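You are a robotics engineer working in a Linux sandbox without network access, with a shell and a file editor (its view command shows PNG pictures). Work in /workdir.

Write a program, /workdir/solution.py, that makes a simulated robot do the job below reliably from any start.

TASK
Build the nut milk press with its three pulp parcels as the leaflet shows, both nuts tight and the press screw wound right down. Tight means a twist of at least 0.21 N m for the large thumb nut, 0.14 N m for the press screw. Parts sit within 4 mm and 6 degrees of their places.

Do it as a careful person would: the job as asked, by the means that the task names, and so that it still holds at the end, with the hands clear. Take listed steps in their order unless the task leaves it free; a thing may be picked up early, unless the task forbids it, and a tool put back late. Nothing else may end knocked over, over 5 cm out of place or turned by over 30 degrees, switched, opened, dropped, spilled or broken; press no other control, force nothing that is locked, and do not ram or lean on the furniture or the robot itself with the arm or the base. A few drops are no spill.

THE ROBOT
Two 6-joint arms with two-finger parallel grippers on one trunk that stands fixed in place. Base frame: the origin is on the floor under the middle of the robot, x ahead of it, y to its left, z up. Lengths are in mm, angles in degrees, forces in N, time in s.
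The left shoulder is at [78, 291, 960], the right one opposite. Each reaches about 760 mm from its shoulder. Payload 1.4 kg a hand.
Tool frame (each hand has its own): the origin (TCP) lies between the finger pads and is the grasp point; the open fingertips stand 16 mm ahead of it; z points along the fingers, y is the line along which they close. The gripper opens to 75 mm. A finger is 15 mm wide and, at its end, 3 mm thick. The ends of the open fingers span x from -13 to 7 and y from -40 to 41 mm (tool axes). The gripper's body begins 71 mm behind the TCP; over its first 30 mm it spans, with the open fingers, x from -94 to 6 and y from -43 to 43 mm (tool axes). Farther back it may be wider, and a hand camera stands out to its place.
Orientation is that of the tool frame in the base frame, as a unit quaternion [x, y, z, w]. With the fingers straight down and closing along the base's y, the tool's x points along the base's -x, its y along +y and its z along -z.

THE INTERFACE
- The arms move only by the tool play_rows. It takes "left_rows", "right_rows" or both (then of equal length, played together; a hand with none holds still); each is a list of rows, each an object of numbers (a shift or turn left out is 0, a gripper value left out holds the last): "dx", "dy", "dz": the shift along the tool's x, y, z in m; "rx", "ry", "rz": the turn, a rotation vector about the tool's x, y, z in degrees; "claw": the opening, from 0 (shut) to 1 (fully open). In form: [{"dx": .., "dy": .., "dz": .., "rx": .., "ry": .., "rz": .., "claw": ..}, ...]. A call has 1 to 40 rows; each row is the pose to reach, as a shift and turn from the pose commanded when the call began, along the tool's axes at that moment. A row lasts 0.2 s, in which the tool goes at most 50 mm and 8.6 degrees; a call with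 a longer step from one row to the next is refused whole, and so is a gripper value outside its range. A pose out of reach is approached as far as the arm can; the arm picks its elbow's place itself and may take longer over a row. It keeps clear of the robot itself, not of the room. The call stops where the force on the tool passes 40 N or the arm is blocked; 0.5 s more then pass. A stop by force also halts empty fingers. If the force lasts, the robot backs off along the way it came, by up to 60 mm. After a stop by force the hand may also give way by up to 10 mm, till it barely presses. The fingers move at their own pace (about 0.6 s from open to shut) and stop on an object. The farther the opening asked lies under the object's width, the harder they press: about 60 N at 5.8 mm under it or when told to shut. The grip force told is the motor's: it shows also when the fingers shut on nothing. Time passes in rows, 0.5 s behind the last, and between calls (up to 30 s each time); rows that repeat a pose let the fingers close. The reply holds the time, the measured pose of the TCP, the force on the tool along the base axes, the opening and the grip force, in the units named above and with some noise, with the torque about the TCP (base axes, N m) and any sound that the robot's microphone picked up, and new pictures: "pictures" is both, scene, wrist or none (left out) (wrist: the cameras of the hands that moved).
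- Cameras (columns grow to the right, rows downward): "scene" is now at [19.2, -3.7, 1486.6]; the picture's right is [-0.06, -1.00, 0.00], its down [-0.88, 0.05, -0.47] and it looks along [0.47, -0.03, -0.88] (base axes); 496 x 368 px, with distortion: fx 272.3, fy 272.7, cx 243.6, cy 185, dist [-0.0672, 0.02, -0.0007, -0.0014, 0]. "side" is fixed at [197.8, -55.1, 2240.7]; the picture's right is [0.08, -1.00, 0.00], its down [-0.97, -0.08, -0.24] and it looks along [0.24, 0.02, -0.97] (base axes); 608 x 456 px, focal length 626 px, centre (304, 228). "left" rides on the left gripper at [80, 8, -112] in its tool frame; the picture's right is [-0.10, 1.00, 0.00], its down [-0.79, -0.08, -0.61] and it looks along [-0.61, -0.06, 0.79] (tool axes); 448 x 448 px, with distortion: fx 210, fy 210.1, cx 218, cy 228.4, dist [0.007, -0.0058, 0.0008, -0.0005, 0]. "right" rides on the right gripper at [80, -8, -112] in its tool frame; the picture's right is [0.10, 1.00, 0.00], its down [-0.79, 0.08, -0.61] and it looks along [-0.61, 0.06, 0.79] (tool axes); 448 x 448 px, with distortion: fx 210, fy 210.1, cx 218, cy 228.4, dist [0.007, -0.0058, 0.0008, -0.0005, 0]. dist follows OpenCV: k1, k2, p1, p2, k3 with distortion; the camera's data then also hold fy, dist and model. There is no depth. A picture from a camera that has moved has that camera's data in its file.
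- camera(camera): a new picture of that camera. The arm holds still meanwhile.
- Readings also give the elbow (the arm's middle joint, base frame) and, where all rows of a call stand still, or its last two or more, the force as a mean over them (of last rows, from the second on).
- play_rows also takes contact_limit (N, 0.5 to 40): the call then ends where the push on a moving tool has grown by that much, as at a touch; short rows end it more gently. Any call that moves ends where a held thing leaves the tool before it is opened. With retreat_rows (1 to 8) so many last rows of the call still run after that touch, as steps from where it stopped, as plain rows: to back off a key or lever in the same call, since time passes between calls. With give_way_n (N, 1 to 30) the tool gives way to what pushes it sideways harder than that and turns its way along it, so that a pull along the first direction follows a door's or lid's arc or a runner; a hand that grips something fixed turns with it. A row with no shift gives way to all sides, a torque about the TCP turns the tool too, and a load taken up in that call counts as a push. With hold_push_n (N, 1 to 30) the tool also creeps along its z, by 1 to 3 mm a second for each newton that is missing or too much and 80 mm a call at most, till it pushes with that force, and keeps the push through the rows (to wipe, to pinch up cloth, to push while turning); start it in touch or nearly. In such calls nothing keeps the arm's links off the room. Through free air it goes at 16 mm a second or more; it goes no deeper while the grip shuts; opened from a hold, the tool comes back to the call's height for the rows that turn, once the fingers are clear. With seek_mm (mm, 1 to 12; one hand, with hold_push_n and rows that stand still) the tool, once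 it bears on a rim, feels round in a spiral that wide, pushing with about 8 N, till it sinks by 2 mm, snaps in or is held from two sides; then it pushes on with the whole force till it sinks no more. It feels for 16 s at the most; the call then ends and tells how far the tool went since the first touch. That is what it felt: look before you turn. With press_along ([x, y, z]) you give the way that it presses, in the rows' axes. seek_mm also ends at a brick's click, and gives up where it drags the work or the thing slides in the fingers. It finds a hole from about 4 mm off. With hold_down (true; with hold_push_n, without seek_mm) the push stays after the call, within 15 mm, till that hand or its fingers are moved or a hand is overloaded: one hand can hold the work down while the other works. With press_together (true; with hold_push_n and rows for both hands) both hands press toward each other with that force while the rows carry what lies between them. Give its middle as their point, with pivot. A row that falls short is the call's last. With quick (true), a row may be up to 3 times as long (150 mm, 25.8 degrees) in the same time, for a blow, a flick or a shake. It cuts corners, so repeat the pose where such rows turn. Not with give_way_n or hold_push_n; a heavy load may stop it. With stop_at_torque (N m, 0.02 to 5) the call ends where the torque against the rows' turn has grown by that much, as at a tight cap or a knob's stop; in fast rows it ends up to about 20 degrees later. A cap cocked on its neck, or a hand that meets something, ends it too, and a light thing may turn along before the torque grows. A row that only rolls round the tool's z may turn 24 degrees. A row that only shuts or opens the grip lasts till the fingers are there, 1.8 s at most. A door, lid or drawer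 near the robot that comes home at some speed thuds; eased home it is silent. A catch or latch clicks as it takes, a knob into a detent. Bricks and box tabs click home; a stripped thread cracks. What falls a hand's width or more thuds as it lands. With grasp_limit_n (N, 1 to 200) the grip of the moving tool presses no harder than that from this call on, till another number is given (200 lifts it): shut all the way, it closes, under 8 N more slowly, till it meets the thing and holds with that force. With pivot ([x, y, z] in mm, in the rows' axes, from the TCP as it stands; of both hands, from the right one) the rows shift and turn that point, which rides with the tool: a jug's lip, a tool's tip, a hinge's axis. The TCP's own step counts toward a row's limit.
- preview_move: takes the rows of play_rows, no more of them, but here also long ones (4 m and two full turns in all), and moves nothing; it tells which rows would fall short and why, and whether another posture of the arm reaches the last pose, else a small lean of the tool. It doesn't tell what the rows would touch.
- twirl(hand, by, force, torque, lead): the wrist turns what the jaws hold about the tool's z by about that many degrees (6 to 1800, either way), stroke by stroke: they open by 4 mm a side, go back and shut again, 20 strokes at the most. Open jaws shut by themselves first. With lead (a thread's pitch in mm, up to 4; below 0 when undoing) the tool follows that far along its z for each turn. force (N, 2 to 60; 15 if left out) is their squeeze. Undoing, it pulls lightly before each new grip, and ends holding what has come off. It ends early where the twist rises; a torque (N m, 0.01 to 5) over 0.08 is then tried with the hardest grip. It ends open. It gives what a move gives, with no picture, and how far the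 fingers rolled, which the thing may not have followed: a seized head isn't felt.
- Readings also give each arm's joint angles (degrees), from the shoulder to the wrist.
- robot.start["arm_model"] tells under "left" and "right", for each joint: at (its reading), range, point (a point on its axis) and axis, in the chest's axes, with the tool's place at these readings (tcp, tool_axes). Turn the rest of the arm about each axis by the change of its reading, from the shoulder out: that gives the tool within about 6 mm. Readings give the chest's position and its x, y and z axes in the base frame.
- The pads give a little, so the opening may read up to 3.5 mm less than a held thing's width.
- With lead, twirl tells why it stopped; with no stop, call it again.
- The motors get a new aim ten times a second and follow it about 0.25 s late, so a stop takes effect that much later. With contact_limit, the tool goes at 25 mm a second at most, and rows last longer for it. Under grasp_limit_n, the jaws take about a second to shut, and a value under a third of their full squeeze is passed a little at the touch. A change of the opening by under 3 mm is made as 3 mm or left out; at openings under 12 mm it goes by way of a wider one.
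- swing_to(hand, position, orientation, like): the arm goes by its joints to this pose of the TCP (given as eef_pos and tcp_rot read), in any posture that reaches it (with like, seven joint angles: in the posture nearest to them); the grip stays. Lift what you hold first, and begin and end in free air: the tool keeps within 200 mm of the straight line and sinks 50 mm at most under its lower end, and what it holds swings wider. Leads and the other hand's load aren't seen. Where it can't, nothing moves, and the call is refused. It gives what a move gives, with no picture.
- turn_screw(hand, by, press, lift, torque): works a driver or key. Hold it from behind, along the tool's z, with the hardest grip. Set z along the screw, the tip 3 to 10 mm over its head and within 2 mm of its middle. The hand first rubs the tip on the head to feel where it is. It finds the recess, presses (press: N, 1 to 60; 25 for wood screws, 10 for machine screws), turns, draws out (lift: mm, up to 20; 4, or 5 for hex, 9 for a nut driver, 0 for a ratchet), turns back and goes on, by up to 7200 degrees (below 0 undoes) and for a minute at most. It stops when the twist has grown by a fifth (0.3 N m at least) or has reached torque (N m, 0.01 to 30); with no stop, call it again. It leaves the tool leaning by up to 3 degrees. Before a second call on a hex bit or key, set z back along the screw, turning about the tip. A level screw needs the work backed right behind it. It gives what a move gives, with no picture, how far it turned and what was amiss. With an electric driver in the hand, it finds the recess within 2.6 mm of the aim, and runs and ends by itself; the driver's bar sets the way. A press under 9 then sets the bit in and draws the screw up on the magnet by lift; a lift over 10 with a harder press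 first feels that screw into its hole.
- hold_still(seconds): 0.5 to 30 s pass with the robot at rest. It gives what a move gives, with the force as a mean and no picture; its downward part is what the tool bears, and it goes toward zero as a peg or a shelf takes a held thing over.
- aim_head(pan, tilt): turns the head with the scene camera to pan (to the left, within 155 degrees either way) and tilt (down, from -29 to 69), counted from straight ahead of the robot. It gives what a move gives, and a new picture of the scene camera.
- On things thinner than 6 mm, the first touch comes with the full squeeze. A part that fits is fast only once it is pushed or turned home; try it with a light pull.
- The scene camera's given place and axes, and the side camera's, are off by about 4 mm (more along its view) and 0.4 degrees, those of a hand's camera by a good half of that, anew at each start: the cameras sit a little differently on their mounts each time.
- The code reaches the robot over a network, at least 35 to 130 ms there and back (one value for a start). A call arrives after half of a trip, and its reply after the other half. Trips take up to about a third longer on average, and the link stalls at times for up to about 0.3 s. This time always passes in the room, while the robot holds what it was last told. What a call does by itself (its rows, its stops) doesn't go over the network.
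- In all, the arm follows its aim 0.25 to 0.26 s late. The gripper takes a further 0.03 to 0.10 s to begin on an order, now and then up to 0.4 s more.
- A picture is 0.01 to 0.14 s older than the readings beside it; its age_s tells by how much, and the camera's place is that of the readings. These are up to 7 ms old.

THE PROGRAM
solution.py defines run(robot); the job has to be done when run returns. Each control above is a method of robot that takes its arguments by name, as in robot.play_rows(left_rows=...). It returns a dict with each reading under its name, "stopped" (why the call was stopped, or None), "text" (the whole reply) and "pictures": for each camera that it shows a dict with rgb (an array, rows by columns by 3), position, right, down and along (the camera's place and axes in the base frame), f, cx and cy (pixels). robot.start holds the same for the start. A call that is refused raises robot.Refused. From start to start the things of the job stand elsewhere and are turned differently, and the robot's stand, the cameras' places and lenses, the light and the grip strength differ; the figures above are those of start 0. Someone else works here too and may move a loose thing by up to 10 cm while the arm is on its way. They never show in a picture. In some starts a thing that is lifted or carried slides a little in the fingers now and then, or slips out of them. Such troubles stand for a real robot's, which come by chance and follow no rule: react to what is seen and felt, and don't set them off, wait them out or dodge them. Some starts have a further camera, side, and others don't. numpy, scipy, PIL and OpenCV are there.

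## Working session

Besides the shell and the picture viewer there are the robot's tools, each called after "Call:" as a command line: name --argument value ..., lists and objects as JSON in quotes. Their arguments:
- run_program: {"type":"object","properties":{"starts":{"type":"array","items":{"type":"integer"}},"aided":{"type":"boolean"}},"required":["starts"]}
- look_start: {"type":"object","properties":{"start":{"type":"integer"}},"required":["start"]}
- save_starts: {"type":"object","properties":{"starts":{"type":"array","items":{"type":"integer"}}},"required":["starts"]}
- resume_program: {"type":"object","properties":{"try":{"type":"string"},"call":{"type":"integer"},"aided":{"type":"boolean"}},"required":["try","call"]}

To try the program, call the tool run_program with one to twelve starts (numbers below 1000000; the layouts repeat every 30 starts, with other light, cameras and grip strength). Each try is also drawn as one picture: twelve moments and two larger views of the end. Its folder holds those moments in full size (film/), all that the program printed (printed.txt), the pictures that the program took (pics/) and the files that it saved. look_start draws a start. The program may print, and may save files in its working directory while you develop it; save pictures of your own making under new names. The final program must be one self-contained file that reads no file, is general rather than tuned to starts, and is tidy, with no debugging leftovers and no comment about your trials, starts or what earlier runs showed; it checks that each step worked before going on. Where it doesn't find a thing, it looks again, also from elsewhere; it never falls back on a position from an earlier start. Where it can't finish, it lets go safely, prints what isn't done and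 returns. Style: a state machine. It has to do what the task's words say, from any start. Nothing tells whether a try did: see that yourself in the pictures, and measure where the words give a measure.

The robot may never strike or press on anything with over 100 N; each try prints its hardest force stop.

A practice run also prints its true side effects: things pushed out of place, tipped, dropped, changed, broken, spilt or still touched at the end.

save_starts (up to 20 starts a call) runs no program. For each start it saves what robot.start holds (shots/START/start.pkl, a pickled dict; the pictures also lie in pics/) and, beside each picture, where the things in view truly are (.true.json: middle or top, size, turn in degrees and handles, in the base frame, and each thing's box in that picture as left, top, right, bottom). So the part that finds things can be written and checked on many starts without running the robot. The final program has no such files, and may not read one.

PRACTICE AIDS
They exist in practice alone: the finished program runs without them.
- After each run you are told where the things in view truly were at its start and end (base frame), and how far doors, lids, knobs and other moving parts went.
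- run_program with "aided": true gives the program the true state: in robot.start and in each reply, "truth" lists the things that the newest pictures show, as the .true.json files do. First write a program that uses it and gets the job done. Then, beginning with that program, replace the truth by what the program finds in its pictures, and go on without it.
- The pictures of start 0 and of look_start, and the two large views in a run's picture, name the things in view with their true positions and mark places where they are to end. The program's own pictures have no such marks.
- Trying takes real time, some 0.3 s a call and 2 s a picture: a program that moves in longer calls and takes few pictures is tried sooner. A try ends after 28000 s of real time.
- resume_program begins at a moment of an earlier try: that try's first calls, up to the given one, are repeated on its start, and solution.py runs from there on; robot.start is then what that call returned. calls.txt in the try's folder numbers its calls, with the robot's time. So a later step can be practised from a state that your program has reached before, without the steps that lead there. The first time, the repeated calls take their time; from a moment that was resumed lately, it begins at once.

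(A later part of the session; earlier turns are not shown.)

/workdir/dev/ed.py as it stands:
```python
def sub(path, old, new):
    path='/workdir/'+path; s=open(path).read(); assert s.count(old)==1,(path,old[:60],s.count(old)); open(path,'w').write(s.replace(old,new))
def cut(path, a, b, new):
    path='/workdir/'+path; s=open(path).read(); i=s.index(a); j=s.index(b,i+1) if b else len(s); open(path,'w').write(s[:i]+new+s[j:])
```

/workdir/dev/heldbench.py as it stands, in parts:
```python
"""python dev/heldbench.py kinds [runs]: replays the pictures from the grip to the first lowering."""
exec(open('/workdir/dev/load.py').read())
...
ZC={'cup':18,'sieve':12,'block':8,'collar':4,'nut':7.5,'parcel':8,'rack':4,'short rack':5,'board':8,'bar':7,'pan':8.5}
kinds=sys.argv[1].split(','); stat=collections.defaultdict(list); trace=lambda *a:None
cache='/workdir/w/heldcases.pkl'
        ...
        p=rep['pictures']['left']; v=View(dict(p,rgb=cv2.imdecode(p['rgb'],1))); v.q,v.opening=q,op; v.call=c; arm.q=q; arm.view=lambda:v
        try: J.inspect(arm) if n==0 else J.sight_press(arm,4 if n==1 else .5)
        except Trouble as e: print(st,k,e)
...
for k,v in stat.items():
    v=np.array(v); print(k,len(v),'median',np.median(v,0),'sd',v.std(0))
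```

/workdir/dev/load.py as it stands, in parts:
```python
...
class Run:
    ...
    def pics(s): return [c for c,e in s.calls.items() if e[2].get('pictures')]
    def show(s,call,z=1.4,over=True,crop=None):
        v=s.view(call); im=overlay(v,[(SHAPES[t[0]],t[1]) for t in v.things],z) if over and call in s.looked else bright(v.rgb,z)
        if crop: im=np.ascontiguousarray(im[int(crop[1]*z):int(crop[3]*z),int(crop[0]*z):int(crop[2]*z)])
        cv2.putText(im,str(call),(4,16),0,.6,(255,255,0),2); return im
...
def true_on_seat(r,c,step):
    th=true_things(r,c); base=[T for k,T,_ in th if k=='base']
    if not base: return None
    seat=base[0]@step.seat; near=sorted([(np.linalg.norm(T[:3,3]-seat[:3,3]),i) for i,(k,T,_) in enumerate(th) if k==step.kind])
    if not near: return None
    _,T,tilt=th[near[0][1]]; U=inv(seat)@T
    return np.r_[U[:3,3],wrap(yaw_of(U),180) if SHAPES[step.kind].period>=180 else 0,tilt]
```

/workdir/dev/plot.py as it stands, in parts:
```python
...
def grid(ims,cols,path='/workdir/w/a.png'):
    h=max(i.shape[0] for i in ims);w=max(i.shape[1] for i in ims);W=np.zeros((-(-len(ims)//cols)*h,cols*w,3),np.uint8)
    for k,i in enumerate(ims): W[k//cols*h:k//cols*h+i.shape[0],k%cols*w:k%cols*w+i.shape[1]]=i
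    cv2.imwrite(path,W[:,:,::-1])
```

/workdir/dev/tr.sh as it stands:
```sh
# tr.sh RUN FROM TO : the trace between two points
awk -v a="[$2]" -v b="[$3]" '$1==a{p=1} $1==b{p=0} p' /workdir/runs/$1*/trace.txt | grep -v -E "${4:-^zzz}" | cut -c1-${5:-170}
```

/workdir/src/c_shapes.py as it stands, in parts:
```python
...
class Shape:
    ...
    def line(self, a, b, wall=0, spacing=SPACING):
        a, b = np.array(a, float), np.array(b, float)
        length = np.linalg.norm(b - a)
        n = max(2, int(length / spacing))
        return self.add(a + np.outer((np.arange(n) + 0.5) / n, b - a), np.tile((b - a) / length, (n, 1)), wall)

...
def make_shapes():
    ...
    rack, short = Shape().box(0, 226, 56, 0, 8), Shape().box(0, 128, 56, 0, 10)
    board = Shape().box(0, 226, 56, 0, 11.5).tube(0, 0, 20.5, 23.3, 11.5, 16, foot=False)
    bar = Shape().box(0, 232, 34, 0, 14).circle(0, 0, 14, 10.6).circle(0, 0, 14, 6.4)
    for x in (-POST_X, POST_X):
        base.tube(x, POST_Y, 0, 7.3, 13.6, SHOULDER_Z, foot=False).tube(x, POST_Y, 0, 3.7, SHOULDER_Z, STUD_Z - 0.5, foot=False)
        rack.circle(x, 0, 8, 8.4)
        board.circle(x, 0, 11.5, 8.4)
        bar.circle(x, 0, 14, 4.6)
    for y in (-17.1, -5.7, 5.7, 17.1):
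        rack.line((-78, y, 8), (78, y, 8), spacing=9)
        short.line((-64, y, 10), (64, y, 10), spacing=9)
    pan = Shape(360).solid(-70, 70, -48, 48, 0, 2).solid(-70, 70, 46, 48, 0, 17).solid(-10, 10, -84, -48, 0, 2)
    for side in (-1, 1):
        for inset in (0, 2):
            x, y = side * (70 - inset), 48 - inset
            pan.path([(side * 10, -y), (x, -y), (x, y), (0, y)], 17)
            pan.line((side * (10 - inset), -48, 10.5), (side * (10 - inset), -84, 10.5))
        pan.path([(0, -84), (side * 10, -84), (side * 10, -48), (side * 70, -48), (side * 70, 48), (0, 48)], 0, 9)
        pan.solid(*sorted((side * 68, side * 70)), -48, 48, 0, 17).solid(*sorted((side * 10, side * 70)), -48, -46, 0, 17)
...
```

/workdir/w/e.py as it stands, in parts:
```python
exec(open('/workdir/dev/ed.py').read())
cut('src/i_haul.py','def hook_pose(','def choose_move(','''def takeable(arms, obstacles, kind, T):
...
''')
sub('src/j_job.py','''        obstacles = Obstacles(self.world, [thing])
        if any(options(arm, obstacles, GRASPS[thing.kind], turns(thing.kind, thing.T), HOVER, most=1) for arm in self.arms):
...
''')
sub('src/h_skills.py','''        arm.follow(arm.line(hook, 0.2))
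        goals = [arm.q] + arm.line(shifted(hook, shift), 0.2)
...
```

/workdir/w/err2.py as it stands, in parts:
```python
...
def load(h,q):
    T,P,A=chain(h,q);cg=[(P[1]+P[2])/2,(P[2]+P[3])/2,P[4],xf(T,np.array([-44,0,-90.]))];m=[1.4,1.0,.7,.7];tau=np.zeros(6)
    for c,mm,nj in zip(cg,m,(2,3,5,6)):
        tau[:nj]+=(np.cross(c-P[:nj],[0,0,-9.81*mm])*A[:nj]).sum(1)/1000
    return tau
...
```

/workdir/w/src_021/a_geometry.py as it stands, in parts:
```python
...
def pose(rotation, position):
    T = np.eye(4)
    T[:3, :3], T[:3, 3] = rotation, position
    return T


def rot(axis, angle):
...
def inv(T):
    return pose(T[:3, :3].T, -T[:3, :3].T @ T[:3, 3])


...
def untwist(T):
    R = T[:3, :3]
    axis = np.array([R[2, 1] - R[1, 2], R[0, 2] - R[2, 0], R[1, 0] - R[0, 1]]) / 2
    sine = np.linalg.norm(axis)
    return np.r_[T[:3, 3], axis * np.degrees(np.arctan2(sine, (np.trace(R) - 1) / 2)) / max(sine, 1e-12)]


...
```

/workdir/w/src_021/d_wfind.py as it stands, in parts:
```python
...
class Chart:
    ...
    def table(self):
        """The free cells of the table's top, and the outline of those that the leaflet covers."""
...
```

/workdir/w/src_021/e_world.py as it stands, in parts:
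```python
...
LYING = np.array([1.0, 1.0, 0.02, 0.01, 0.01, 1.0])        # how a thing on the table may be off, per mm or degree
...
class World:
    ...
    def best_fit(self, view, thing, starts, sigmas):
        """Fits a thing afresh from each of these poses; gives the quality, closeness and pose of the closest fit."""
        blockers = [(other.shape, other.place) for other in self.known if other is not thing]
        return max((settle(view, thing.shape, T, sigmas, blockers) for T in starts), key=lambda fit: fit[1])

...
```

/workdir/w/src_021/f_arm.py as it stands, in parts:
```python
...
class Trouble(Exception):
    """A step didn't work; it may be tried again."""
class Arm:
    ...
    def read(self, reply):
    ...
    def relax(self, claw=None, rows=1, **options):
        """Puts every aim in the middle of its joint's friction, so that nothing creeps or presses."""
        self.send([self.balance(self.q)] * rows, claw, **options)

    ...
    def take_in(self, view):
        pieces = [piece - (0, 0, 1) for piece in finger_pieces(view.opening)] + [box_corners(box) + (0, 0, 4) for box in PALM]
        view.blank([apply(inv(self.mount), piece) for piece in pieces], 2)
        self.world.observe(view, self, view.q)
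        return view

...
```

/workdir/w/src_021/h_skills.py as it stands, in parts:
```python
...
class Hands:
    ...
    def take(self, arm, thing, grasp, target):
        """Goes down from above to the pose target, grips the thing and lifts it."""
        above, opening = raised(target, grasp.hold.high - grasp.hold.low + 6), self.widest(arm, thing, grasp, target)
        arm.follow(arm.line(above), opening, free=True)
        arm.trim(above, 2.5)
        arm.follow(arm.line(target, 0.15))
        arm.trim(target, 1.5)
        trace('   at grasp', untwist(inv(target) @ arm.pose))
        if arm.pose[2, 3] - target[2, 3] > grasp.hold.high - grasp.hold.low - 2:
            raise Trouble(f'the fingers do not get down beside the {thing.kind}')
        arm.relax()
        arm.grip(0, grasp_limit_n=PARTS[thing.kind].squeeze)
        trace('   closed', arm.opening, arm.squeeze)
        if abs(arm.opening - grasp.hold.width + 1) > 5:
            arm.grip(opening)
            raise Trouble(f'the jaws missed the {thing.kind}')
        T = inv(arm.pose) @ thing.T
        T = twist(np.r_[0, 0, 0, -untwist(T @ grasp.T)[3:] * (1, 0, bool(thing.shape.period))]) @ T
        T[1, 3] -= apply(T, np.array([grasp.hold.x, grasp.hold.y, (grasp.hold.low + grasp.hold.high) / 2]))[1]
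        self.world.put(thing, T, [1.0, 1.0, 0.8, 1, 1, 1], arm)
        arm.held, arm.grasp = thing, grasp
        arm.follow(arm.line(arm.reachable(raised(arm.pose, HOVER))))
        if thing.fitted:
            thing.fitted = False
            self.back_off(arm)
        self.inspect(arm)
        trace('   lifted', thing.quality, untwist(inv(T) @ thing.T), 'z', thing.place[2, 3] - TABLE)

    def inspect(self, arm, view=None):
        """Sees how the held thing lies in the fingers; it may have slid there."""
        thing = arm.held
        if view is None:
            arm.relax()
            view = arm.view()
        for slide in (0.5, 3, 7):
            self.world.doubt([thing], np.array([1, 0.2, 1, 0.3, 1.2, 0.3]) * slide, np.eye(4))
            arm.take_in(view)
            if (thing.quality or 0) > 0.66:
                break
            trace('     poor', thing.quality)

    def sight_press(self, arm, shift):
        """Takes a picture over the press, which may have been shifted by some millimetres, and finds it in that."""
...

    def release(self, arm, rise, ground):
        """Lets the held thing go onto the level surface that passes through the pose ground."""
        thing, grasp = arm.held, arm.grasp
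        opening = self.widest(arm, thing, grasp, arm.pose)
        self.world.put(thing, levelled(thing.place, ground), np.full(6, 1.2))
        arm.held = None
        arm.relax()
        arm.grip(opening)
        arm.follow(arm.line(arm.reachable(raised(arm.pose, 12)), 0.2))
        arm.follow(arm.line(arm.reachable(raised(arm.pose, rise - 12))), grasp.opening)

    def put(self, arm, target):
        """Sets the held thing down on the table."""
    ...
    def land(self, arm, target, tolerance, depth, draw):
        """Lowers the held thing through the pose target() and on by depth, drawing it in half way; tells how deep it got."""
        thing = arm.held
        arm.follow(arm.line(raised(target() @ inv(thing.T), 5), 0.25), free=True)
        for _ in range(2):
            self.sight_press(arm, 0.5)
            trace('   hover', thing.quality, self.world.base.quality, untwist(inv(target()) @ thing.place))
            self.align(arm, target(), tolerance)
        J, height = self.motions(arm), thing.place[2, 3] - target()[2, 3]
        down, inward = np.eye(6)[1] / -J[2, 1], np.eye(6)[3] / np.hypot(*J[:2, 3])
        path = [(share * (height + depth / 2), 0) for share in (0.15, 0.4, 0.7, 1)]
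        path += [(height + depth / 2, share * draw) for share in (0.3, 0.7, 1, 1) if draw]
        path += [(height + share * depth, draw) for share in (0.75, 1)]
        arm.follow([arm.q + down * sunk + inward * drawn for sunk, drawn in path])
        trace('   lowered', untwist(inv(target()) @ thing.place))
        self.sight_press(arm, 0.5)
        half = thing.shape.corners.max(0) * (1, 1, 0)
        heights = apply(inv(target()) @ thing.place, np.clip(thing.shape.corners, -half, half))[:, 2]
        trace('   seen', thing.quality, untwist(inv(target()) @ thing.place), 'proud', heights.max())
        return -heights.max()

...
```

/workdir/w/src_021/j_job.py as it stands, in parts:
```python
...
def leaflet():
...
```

```bash
cd /workdir && export OMP_NUM_THREADS=1 OPENBLAS_NUM_THREADS=1 && python - <<'E'
exec(open('/workdir/dev/ed.py').read())
cut('src/h_skills.py','    def inspect(self','    def release(self','''    def inspect(self, arm, shift=0.0):
        """Takes a picture at rest. The held thing may have slid in the fingers, and the press by about shift on the table."""
        arm.relax()
        view, held, base = arm.view(), arm.held, self.world.base
        if held:
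            self.world.doubt([held], (0.5, 0.1, 0.5, 0.15, 0.6, 0.15), np.eye(4))
        for doubt in (shift, 6, 15):
            self.world.doubt(self.world.press, LYING * [doubt, doubt, 1, 1, 1, doubt / 4])
            arm.take_in(view)
            if not shift or (base.quality or 0) > 0.7:
                break
        if shift and (base.quality or 0) < 0.55:
            raise Trouble('the base is not where it was')
        if held:
            self.follow_slide(arm, view)
        return view

    def follow_slide(self, arm, view):
        """Fits the held thing afresh, slid and turned in the fingers, and takes that pose if it is clearly closer."""
        thing = arm.held
        kept = self.world.best_fit(view, thing, [thing.place], np.full(6, 0.3))
        slides = [(0, 0, 0), (0, 7, 0), (5, 7, 0), (-5, 7, 0), (0, -5, 0), (0, 0, 10), (0, 0, -10)]
        fit = self.world.best_fit(view, thing, [arm.pose @ pose(rot('y', turn), (x, 0, z)) @ thing.T for x, z, turn in slides],
                                  (2.5, 2.5, 2.5, 2, 2, 1))
        trace('     held', *kept[:2], *fit[:2], untwist(inv(arm.pose) @ fit[2] @ inv(thing.T)))
        if fit[1] > kept[1] + 0.06:
            self.world.put(thing, inv(arm.pose) @ fit[2], (1.5, 1.5, 1.5, 1.5, 1.5, 1), arm)
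            arm.take_in(view)

''')
for f in ('src/h_skills.py','src/j_job.py'):
    s=open(f).read().replace('self.sight_press(','self.inspect('); open(f,'w').write(s)
sub('dev/heldbench.py','J.sight_press','J.inspect')
sub('dev/heldbench.py',"trace=lambda *a:None","""GAIN=collections.defaultdict(list)
def trace(*a):
    if 'held' in a[0]:
        GAIN[k].append(a[4]-a[2])
        if a[4]-a[2]>.045: print('    gain',st,c,k,np.array(a[1:5]),a[5].round())""")
sub('dev/heldbench.py',"'sd',v.std(0))","'sd',v.std(0),'gain',np.percentile(GAIN[k],[50,90]))")
E
time (python dev/heldbench.py "cup,block,sieve,pan,short rack,bar,nut" > w/1.txt &  python dev/heldbench.py parcel,rack,board,collar > w/2.txt; wait; cat w/1.txt w/2.txt)
```

```text
    gain 102 505 pan [0.8  0.65 0.83 0.69] [-1. -0.  3.  0. -4.  0.]
  102 516 pan [ 3.65 -0.53  1.26  3.7   0.8   0.82]
    gain 102 570 short rack [0.77 0.6  0.77 0.66] [ 1. -1. -4. -0. -1.  0.]
  102 1408 nut [-190.6    31.64   19.13    0.73    0.85    0.85]
    gain 103 243 cup [0.73 0.57 0.7  0.65] [-0.  0.  0. -0.  0. -0.]
  103 348 pan [ 2.98 -0.76  1.38  4.32  0.8   0.81]
    gain 103 414 short rack [0.74 0.51 0.76 0.61] [ 0. -1. -4. -2. -1.  0.]
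    gain 103 417 short rack [0.71 0.5  0.7  0.57] [ 0.  0. -3.  3.  0. -1.]
    gain 104 194 cup [0.7  0.48 0.69 0.53] [ 1.  0. -1.  1.  0.  0.]
    gain 104 197 cup [0.22 0.16 0.41 0.29] [ 3.  2.  1.  2. 11. -0.]
    gain 104 200 cup [0.33 0.23 0.47 0.31] [12. -2.  7. -1. -0.  0.]
  104 210 cup [ -8.5    0.15 -18.62 -32.42   0.69   0.49]
    gain 105 478 short rack [0.73 0.53 0.74 0.6 ] [ 1. -1. -5. -1.  0. -0.]
    gain 105 481 short rack [0.71 0.52 0.74 0.6 ] [ 3.  0. -2.  2. -0. -0.]
  105 485 short rack [-4.69  1.66  6.61 -0.15  0.73  0.74]
  105 1423 nut [-187.34   46.52   20.86    0.63    0.85    0.82]
    gain 106 353 short rack [0.7  0.48 0.82 0.67] [ 1.  3. -3.  7. -4.  0.]
  106 364 short rack [-0.62 -0.29  4.11  9.86  0.79  0.8 ]
  108 383 pan [ 3.47 -0.53  0.75  3.37  0.8   0.82]
    gain 108 435 short rack [0.74 0.53 0.76 0.6 ] [ 0. -1. -4. -3. -2.  1.]
    gain 108 438 short rack [0.72 0.49 0.7  0.54] [ 0.  0. -2.  2.  1. -0.]
    gain 108 442 short rack [0.72 0.49 0.77 0.62] [ 0.  0. -3.  2.  1. -0.]
  108 1295 nut [-181.57   65.71   15.65    0.9     0.85    0.85]
  109 440 pan [ 3.19 -0.07  0.22  2.67  0.81  0.83]
    gain 109 533 short rack [0.72 0.54 0.8  0.69] [ 1. -2. -5. -1.  0.  0.]
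    gain 111 216 cup [0.47 0.33 0.72 0.64] [-1.  1.  7. -1. -1. -0.]
    gain 111 402 pan [0.7  0.51 0.8  0.65] [-1.  0.  0. -1. -3. -1.]
    gain 111 466 short rack [0.72 0.53 0.73 0.58] [ 1. -1. -7. -0. -1.  0.]
    gain 111 859 block [0.84 0.75 0.84 0.81] [-0.  1. -2.  3.  4. -0.]
    gain 111 865 block [0.81 0.74 0.85 0.79] [ 1.  0. -1. -0.  0.  0.]
    gain 112 293 sieve [0.68 0.52 0.82 0.77] [-1. -0.  3. -0.  2. -0.]
  112 370 pan [2.67 0.25 0.73 3.46 0.8  0.81]
    gain 112 443 short rack [0.73 0.55 0.77 0.64] [ 1. -1. -6. -1.  0. -0.]
    gain 112 897 block [0.81 0.69 0.82 0.75] [ 0. -0. -2. -1.  2.  0.]
    gain 112 1378 nut [0.79 0.63 0.82 0.69] [ 1. -1.  1. -0. -4. -0.]
  112 1385 nut [-186.14   51.13   22.71    2.74    0.85    0.82]
    gain 113 166 cup [0.77 0.61 0.77 0.7 ] [ 2.  0. -4. -0. -1.  0.]
    gain 113 173 cup [0.71 0.54 0.7  0.59] [-0.  0.  0. -0. -0.  0.]
  113 342 pan [ 4.81 -0.09  1.25  3.04  0.79  0.81]
    gain 113 390 short rack [0.66 0.45 0.68 0.5 ] [ 2.  1.  1.  3. -2.  0.]
    gain 113 393 short rack [0.69 0.51 0.78 0.59] [ 3. -1. -4. -1. -0.  0.]
    gain 113 396 short rack [0.73 0.54 0.73 0.61] [-0.  0. -1.  1. -1. -0.]
    gain 113 856 block [0.81 0.73 0.85 0.83] [-1. -0. -1. -0.  5. -0.]
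    gain 113 859 block [0.8  0.71 0.84 0.79] [ 1. -0.  1. -1. -5.  0.]
cup 10 median [ 0.08 -0.02  0.8   0.61  0.7   0.75] sd [0.44 0.68 1.02 0.37 0.04 0.05] gain [0.   0.07]
sieve 9 median [ 0.21  0.31  1.12 -0.1   0.77  0.81] sd [0.45 0.49 0.33 0.44 0.03 0.02] gain [0.   0.01]
pan 9 median [ 2.98 -0.18  0.75  3.04  0.8   0.81] sd [1.39 0.31 0.79 1.97 0.01 0.01] gain [0.01 0.02]
short rack 9 median [-0.32  1.8   6.26  0.21  0.71  0.75] sd [1.46 0.9  1.92 3.12 0.03 0.03] gain [0.03 0.09]
block 6 median [ 0.96 -0.29 -0.37 -0.41  0.84  0.83] sd [0.51 0.45 0.59 1.4  0.01 0.02] gain [0.01 0.06]
bar 6 median [-0.28  0.93  2.33 -0.42  0.82  0.84] sd [1.05 0.54 0.28 0.69 0.01 0.01] gain [0.   0.01]
nut 4 median [ 0.32  1.02 -0.32  0.59  0.85  0.84] sd [0.43 0.62 0.57 0.65 0.   0.02] gain [0.01 0.02]
    gain 102 648 rack [0.76 0.61 0.81 0.75] [ 0.  2. -5.  3. -1. -0.]
    gain 102 654 rack [0.75 0.58 0.78 0.66] [-0.  0.  3.  7.  1.  0.]
  102 657 rack [-0.22  1.29  3.89 11.87  0.79  0.78]
    gain 105 542 parcel [0.75 0.63 0.79 0.68] [-1.  0. -3. -3. -5. -2.]
    gain 105 1085 collar [0.75 0.61 0.77 0.67] [ 2. -0. -3.  0.  1.  0.]
    gain 105 1139 collar [0.8  0.65 0.82 0.71] [ 2. -1. -3. -0.  2.  0.]
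    gain 108 466 parcel [0.79 0.71 0.83 0.76] [-2. -0. -4. -0.  4. -0.]
    gain 108 499 rack [0.78 0.64 0.81 0.71] [ 0.  2. -1.  8. -0.  0.]
  108 505 rack [ 0.63 -1.64  3.03  5.92  0.77  0.81]
    gain 108 898 collar [0.79 0.66 0.83 0.71] [ 2.  0. -4.  1.  1.  0.]
    gain 108 901 collar [0.77 0.66 0.8  0.71] [ 2.  0. -3.  1.  1.  0.]
  108 947 collar [ 3.36 -0.53 -1.91 -0.13  0.86  0.85]
    gain 109 566 parcel [0.73 0.6  0.85 0.78] [ 1.  0. 10.  0. -2.  0.]
    gain 111 1023 collar [0.75 0.57 0.78 0.62] [-0. -0.  1. -2.  0.  1.]
    gain 112 507 parcel [0.82 0.72 0.84 0.77] [-2. -0. -2. -0.  3. -0.]
    gain 112 547 rack [0.74 0.59 0.74 0.65] [-0.  2. -5.  2. -0. -0.]
  112 550 rack [-0.03  0.17  5.3   5.6   0.74  0.76]
    gain 112 736 parcel [0.84 0.76 0.86 0.83] [ 0.  0.  0. -0. -0. -0.]
    gain 112 742 parcel [0.81 0.71 0.83 0.77] [ 1.  0. -5. -2.  0. -0.]
    gain 113 458 parcel [0.77 0.62 0.82 0.75] [-1. -0.  1. -0.  3.  0.]
  113 465 parcel [ 2.71  1.97 -3.62 -1.94  0.85  0.82]
    gain 113 509 rack [0.79 0.65 0.79 0.7 ] [-0. -1. -1. -4. -0.  0.]
  113 518 rack [ -0.4    0.92  -2.34 -12.94   0.75   0.78]
    gain 113 601 parcel [0.63 0.48 0.78 0.7 ] [-1. -1. -4. -3.  4. -0.]
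    gain 113 678 rack [0.73 0.6  0.76 0.65] [ 1. -2. -4. -5.  1.  1.]
  113 678 rack [ 1.1  -3.37  2.99 -0.38  0.74  0.74]
    gain 113 739 parcel [0.65 0.51 0.82 0.77] [ 1. -0.  5. -1. -1.  0.]
    gain 113 957 collar [0.79 0.69 0.84 0.79] [ 2.  0. -3.  0.  0.  0.]
parcel 19 median [ 0.68  0.85 -1.33 -0.71  0.84  0.81] sd [0.85 0.5  1.03 0.7  0.01 0.02] gain [0.01 0.05]
rack 12 median [0.04 0.64 1.51 0.05 0.76 0.76] sd [0.77 1.66 1.86 5.53 0.01 0.02] gain [0.01 0.05]
board 6 median [-0.17  0.77  3.28 -0.53  0.74  0.78] sd [0.78 0.73 0.66 0.95 0.03 0.01] gain [-0.    0.02]
collar 10 median [ 0.54 -0.36  0.48 -0.08  0.8   0.8 ] sd [1.55 0.79 2.04 0.73 0.03 0.03] gain [0.02 0.05]
real	2m1.652s
user	3m23.825s
sys	0m1.512s
```

```bash
cd /workdir && bash dev/tr.sh 021_start106 0 999 | grep -n "" | sed -n '/fetch short rack/,+42p' | cut -c1-150; cat > dev/x.py <<'E'
exec(open('/workdir/dev/load.py').read())
ims=[]
for st,c in ((105,478),(106,353),(113,515)):
    r=Run(f'021_start{st}'); c=min(r.pics(),key=lambda k:abs(k-c))
    for o in (False,True): ims.append(r.show(c,2.6,o,(125,80,305,330)))
grid(ims[::2]+ims[1::2],3)
E
python dev/x.py
```

```text
150:   fetch short rack best 31.95 plan None
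151:   confirm short rack 0.80 False 0.00
152:   hooked [ 671.8 -196.7] 86.03 [-1.2  1.1  1.9] [  9.7  69.5  53.1  25.8  -3.2 -88.1]
153:   drawn [-119.6   -9.9    0. ] [-116.8  -11.9    1.9]
154:   now at False [ 554. -208.] 84.60
155:[27] fetch step 3 call 321 t 530 real 636
156:   fetch short rack best 31.95 plan None
157:   shift short rack right 33.76 tilt 0 0 0 [ 554. -208.] 84.60 [242.  84.] 90.00
158:   confirm short rack 0.80 False 0.00
159:     trim [1.1] 1.08
160:     trim [0.5] 0.52
161:   at grasp [-0.4  0.   0.3  0.3 -0.   0.1]
162:   closed 54.90 55.70
163:   lifted 0.72 [-0.1  0.   0.9 -0.7  0.   0.1] z 33.28
164:   put [-1.5  0.7 -1.2  0.   0.2  0. ]
165:[28] fetch step 3 call 342 t 569 real 675
166:   fetch short rack best 21.96 plan 23.61
167:   take tilt -8 -30 0 [240.9  82.7] -89.93
168:   confirm short rack 0.82 False 0.00
169:     trim [1.2] 1.19
170:     trim [0.9] 0.87
171:   at grasp [ 0.4  0.2  0.7  0.1  0.  -0.1]
172:   closed 54.90 56.30
173:   lifted 0.73 [-0.4 -0.7  1.   1.9 -0.  -0.1] z 40.87
174:[29] fit step 3 call 353 t 594 real 697
175:   hover 0.74 0.78 [-1.4 -1.8  5.6  0.6  0.7 -0.2]
176:     align [2.8 1.8 0.7 0.4]
177:   hover 0.78 0.77 [-0.2 -3.3  5.8  0.8  0.9  0.1]
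178:     align [0.8 1.6 0.2]
179:   lowered [-0.5  0.3 -0.3  2.5  1.2  0.1]
180:   seen 0.78 [-0.8 -0.6  0.4  2.3  2.7  0.2] proud 4.58
181:   hover 0.76 0.79 [ 1.1 -1.1  5.4  0.3  1.   0.3]
182:     align [2.9 0.9 0.3]
183:   hover 0.76 0.79 [ 0.3 -3.5  5.7 -0.1  1.4  0.2]
184:     align [0.4]
185:   lowered [-2.2 -0.6  1.1  1.3  2.3  0.2]
186:   seen 0.78 [-1.3 -1.7  1.5  1.1  2.8  0.5] proud 5.17
187:   hover 0.75 0.79 [-0.5 -1.2  4.9 -0.1  0.5  0.4]
188:     align [2.5 0.6 0.3]
189:   hover 0.78 0.80 [ 1.  -3.9  6.  -0.7 -1.6  0.1]
190:     align [1.4 0.7 0.3]
191:   lowered [-3.  -3.6  2.7  0.2  0.1  0. ]
192:   seen 0.78 [-3.  -4.6  3.1  0.   0.3  0. ] proud 3.46
```

View /workdir/w/a.png

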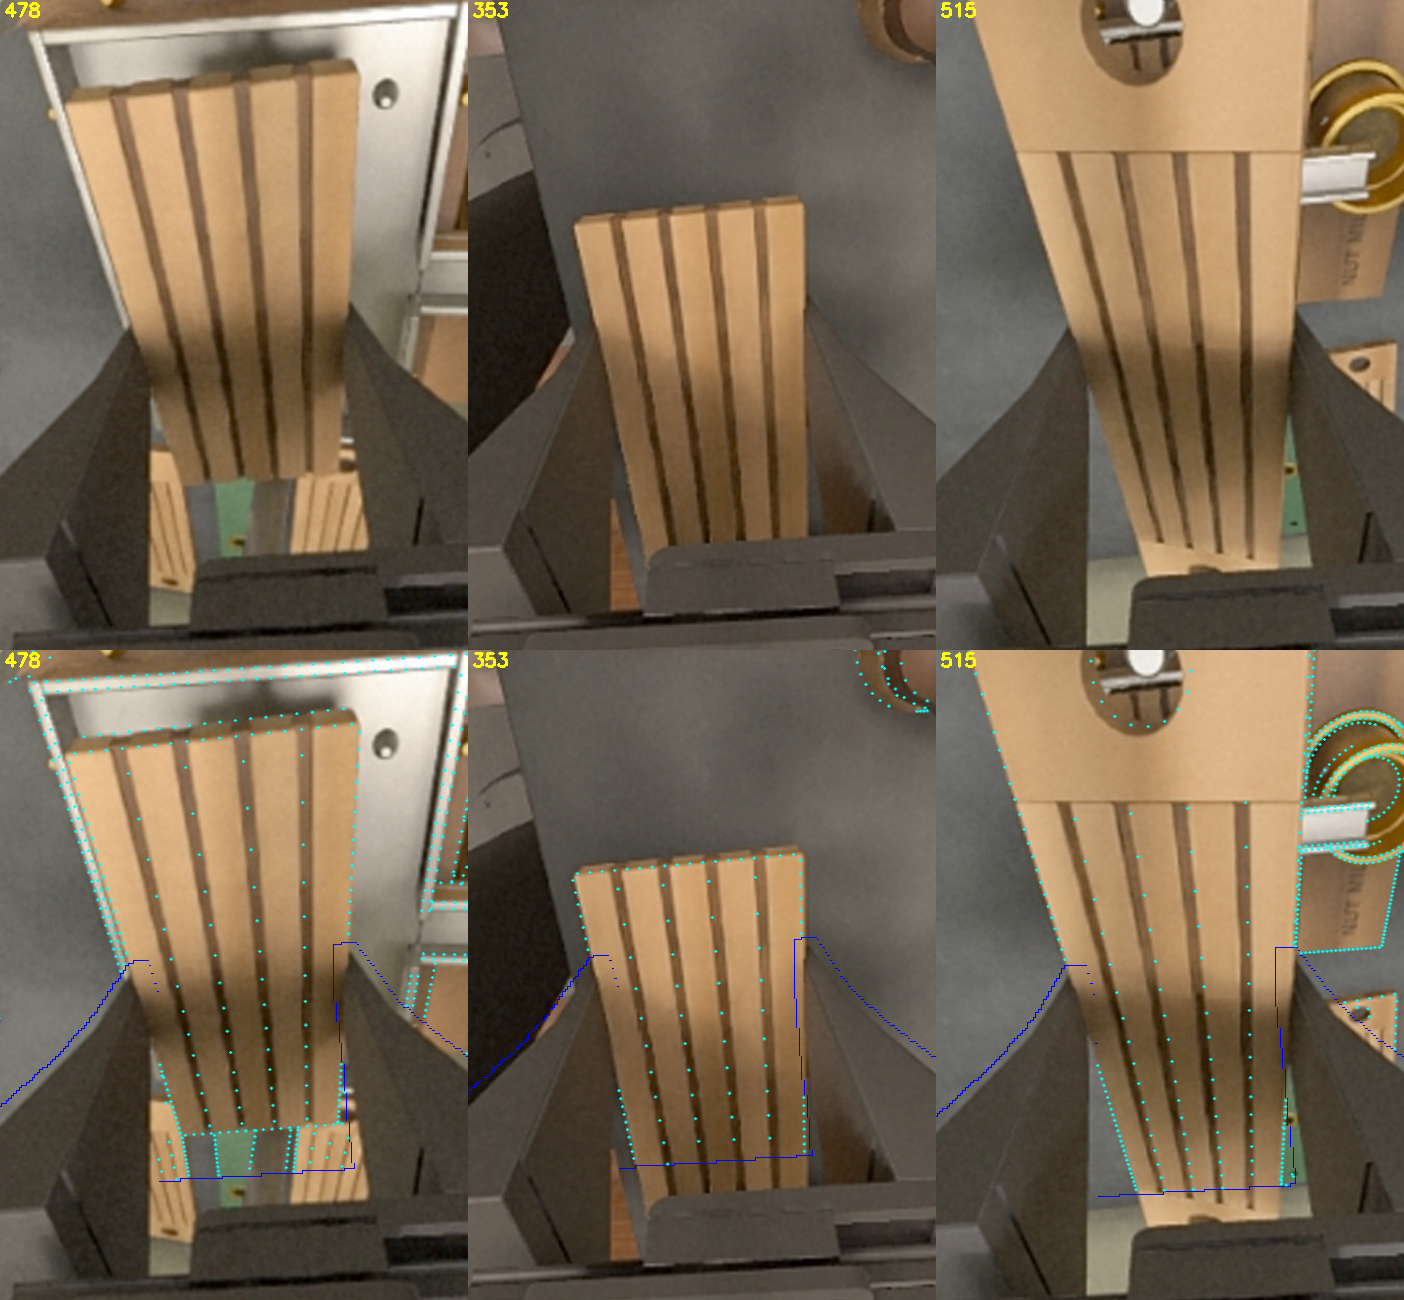

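```bash
cd /workdir && export OMP_NUM_THREADS=1 OPENBLAS_NUM_THREADS=1 && python - <<'E'
exec(open('/workdir/dev/ed.py').read())
sub('src/c_shapes.py',"""    for y in (-17.1, -5.7, 5.7, 17.1):
        rack.line((-78, y, 8), (78, y, 8), spacing=9)
        short.line((-64, y, 10), (64, y, 10), spacing=9)""","""    for y in (-19.2, -16.2, -7.4, -4.4, 4.4, 7.4, 16.2, 19.2):
        rack.line((-78, y, 8), (78, y, 8), spacing=16)
        short.line((-64, y, 10), (64, y, 10), spacing=16)""")
sub('src/h_skills.py',"        if fit[1] > kept[1] + 0.06:","        if fit[1] > kept[1] + (0.07 if fit[2][2, 3] < kept[2][2, 3] - 2 else 0.15):")
sub('src/h_skills.py',"takes that pose if it is clearly closer.","takes that pose if it is clearly closer. Things slide down.")
sub('dev/heldbench.py','>.045','>.07')
E
time (python dev/heldbench.py "short rack" > w/1.txt &  python dev/heldbench.py rack > w/2.txt; wait; cat w/1.txt w/2.txt); cat > dev/x.py <<'E'
exec(open('/workdir/dev/load.py').read())
r=Run('021_start106')
for c in r.pics():
    if 345<c<400: print(c,true_on_seat(r,c,leaflet()[3]),true_on_seat(r,c,leaflet()[2]))
r=Run('021_start113')
for c in r.pics():
    if 495<c<540: print(c,true_on_seat(r,c,leaflet()[5]))
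E
python dev/x.py
```

```text
    gain 113 390 short rack [0.76 0.66 0.84 0.77] [ 3.  0. -1.  0. -1. -0.]
  113 402 short rack [ 3.11  0.79  0.65 -0.03  0.76  0.79]
short rack 9 median [0.25 0.78 0.7  0.26 0.84 0.83] sd [1.   0.39 0.33 0.34 0.03 0.02] gain [0.   0.03]
    gain 113 509 rack [0.64 0.46 0.77 0.6 ] [ -0.  -3.  -7. -14.  -1.   2.]
    gain 113 512 rack [0.73 0.51 0.85 0.77] [ -0.  -2.  -6. -12.  -1.   1.]
  113 678 rack [ 1.12 -3.48  3.04 -0.27  0.85  0.85]
rack 12 median [ 0.03  0.98  2.08 -0.25  0.86  0.86] sd [0.75 1.63 0.82 0.42 0.06 0.01] gain [0. 0.]
353 [ 249.34 -207.75  -33.    -17.      0.  ] [-0.53 -1.47  0.    0.    0.  ]
356 [ 1.12  3.03 21.   -1.   12.  ] [-0.53 -1.47  0.    0.    0.  ]
359 [ 0.83  2.07  6.   -1.   13.  ] [-0.53 -1.47  0.    0.    0.  ]
364 [-0.79  3.61  5.    0.   13.  ] [-0.53 -1.47  0.    0.    0.  ]
369 [-1.08  2.66  0.    0.   12.  ] [-0.53 -1.47  0.    0.    0.  ]
372 [-3.29  2.28  2.    0.   14.  ] [-0.53 -1.47  0.    0.    0.  ]
376 [-2.7  4.2  3.   0.  15. ] [-0.53 -1.47  0.    0.    0.  ]
379 [-1.75  3.91  0.    0.   14.  ] [-0.53 -1.47  0.    0.    0.  ]
382 [-1.38  1.7   0.    0.   15.  ] [-0.53 -1.47  0.    0.    0.  ]
386 [-2.41  5.15  0.    0.   16.  ] [-0.53 -1.47  0.    0.    0.  ]
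391 [ 2.   5.9  0.   0.  15. ] [-0.53 -1.47  0.    0.    0.  ]
394 [ 0.46  4.28  1.   -1.   15.  ] [-0.53 -1.47  0.    0.    0.  ]
509 [-194.06   23.49  -67.    -70.     15.  ]
512 [ -1.92   0.01 123.     0.    14.  ]
515 [  0.2   -0.71 110.     0.    14.  ]
518 [  0.06   0.28 110.     0.    14.  ]
521 [ 0.06  0.28 95.    0.   16.  ]
524 [ 0.2  -0.71 77.    0.   13.  ]
530 [ 0.06  0.28 77.    0.   13.  ]
536 [ 1.19 -0.57 63.    0.   15.  ]
539 [ 0.2  -0.71 -7.    0.   14.  ]
real	0m26.606s
user	0m42.191s
sys	0m0.823s
```

```bash
cd /workdir && bash dev/tr.sh 021_start107 0 9 "trim|closed|at grasp|lifted" | head -50; grep -n -m1 -B12 -A22 "collar has been moved" runs/021_start111*/trace.txt | cut -c1-150
```

```text
[0] wake step 0 call 0 t 0 real 0
[1] survey step 0 call 2 t 2 real 2
[2] search step 0 call 30 t 62 real 79
   missing ['holder']
[3] place_base step 0 call 30 t 62 real 79
   base [509.6 168.4] -7.72 398 [368.6 561.8]
   plan 0000011111 [436.1 138.4] 64.70 ['pan', 'cup']
   shift pan left 54.43 tilt 45 0 -67 [535.  -51.3] 67.77 [298. 714.] 60.00
   confirm pan 0.79 True 0.00
   put [ 2.8 -1.   0.6 -0.3 -0.8 -0.1]
[4] place_base step 0 call 56 t 114 real 141
   base [510.6 167.4] -7.89 398 [369.9 563.1]
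   plan 0000011111 [436.1 138.4] 64.70 ['cup', 'screw']
   shift cup left 6.94 tilt 0 0 0 [306.3 112.1] 0.00 [242. -98.] -60.00
   confirm cup 0.72 True 0.00
     poor 0.63
     poor 0.65
     poor 0.66
     poor 0.66
     poor 0.65
     poor 0.63
   put [ 1.5 -0.9 -4.2  0.  -0.3  0. ]
[5] place_base step 0 call 77 t 149 real 176
   base [510.5 166.6] -7.88 398 [370.  563.1]
   plan 0000011111 [436.1 138.4] 64.70 []
   post 0 125 60 0.80 14.60
     tug 10.00 (-20-33j) (31-5j) up -2.77 slip 0j 0.78 [0.6 2.9 0.8] [493.7 155. ] -0.61
     tug 10.96 (11-50j) (48-5j) up -3.06 slip (-3+1j) 0.79 [-0.8  1.1  0.5] [503.1 125.3] 9.70
     tug 11.42 (9-16j) (13-4j) up -2.89 slip (-5+3j) 0.78 [-2.2  1.5  0.2] [505.9 117.6] 12.77
     tug 12.08 -40j (38-5j) up -3.42 slip (-6+4j) 0.77 [0.2 3.4 1. ] [500.1  95.8] 22.05
     tug 12.29 (20-35j) (36-10j) up -4.53 slip (-10+7j) 0.74 [-2.8  1.8  0.1] [506.8  73.8] 30.26
[6] place_base step 0 call 108 t 203 real 252
   base [506.8  73.8] 30.26 390 [429.8 538.7]
   plan 11111 [430.5 127.6] 63.21 []
   post 1 85 65 0.76 14.60
     tug 12.77 (-33+17j) (40-10j) up 1.17 slip (-4+1j) 0.84 [-0.2 -1.3  0.6] [488.8  92.1] 40.56
     tug 12.49 (-35+20j) (45-9j) up 0.24 slip (-5+0j) 0.83 [-1.4 -1.1  0.8] [470.3 113.5] 50.99
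     tug 11.89 (-44+4j) (46-9j) up -1.63 slip (-6+1j) 0.82 [1.6 0.7 0.9] [443.1 122. ] 61.24
     tug 11.68 (-18+0j) (20-5j) up -0.88 slip (-8+2j) 0.83 [0.  1.4 0.4] [430.9 125.9] 65.49
[7] place_base step 0 call 135 t 251 real 317
   base [430.9 125.9] 65.49 398 [395.  392.7]
[8] fetch step 0 call 135 t 251 real 317
   fetch cup best 0.15 plan 0.54
   take tilt 0 0 0 [241.1 -97.1] -59.95
   confirm cup 0.73 True 0.00
     poor 0.64
     poor 0.65
     poor 0.65
482-     align [0.8 0.3]
483-   lowered [ -0.4  -0.8 -14.3  -2.8  -0.1   0. ]
484-   seen 0.85 [ -0.2  -0.6 -13.9  -2.7  -0.1  -0.1] proud -12.95
485-   down [-0.7 -0.9  2.8  0.2 -1.6 -0. ]
486-[85] check step 11 call 991 t 1446 real 1798
487-   lies 0.83 0.79 [-0.   1.2 -0.2] 0.58
488-[86] advance step 11 call 993 t 1447 real 1802
489-Step 12 done: bar
490-[87] fetch step 12 call 993 t 1447 real 1802
491-   fetch collar best 1.66 plan 33.34
492-   shift collar right 22.67 tilt 38 0 0 [366.7 202. ] 0.01 [354.  70.] 45.00
493-   confirm collar 0 True 0.00
494:Trouble: the collar has been moved
495-[88] recover step 12 call 996 t 1462 real 1819
496-[89] search step 12 call 1002 t 1474 real 1831
497-   missing []
498-[90] fetch step 12 call 1002 t 1474 real 1831
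499-   fetch collar best 1.65 plan 33.43
500-   take tilt 38 0 0 [ 393.3 -236.9] -60.01
501-   confirm collar 0.86 False 0.00
502-     trim [2.8 5.4 9.4 9.1] 6.29
503-     trim [2.7 4.2 5.1 5. ] 1.29
504-   at grasp [-1.3 -0.2  0.1 -0.  -0.  -0. ]
505-   closed 19.40 26.50
506-   lifted 0.84 [ 0.5 -0.1  0.9  0.1 -0.6 -0. ] z 25.30
507-[91] fit step 12 call 1020 t 1501 real 1859
508-   hover 0.85 0.80 [1.8 2.5 5.5 0.5 0.1 0.6]
509-     align [3.  0.8 0.2]
510-   hover 0.85 0.81 [ 0.6 -0.8  4.7 -0.2  0.8  0.1]
511-     align [1.  0.9 0.8 0.4 0.1]
512-   lowered [  1.2  -0.1 -12.8   0.1   3.5   0.2]
513-   seen 0.83 [  1.3   0.1 -11.9   0.4   3.4   0.4] proud -11.28
514-   down [ 2.9  0.2  0.6  0.1 -0.9  0.2]
515-[92] check step 12 call 1045 t 1529 real 1907
516-   lies 0.82 0.70 [-0.8 -2.7 -1.1] 0.42
```

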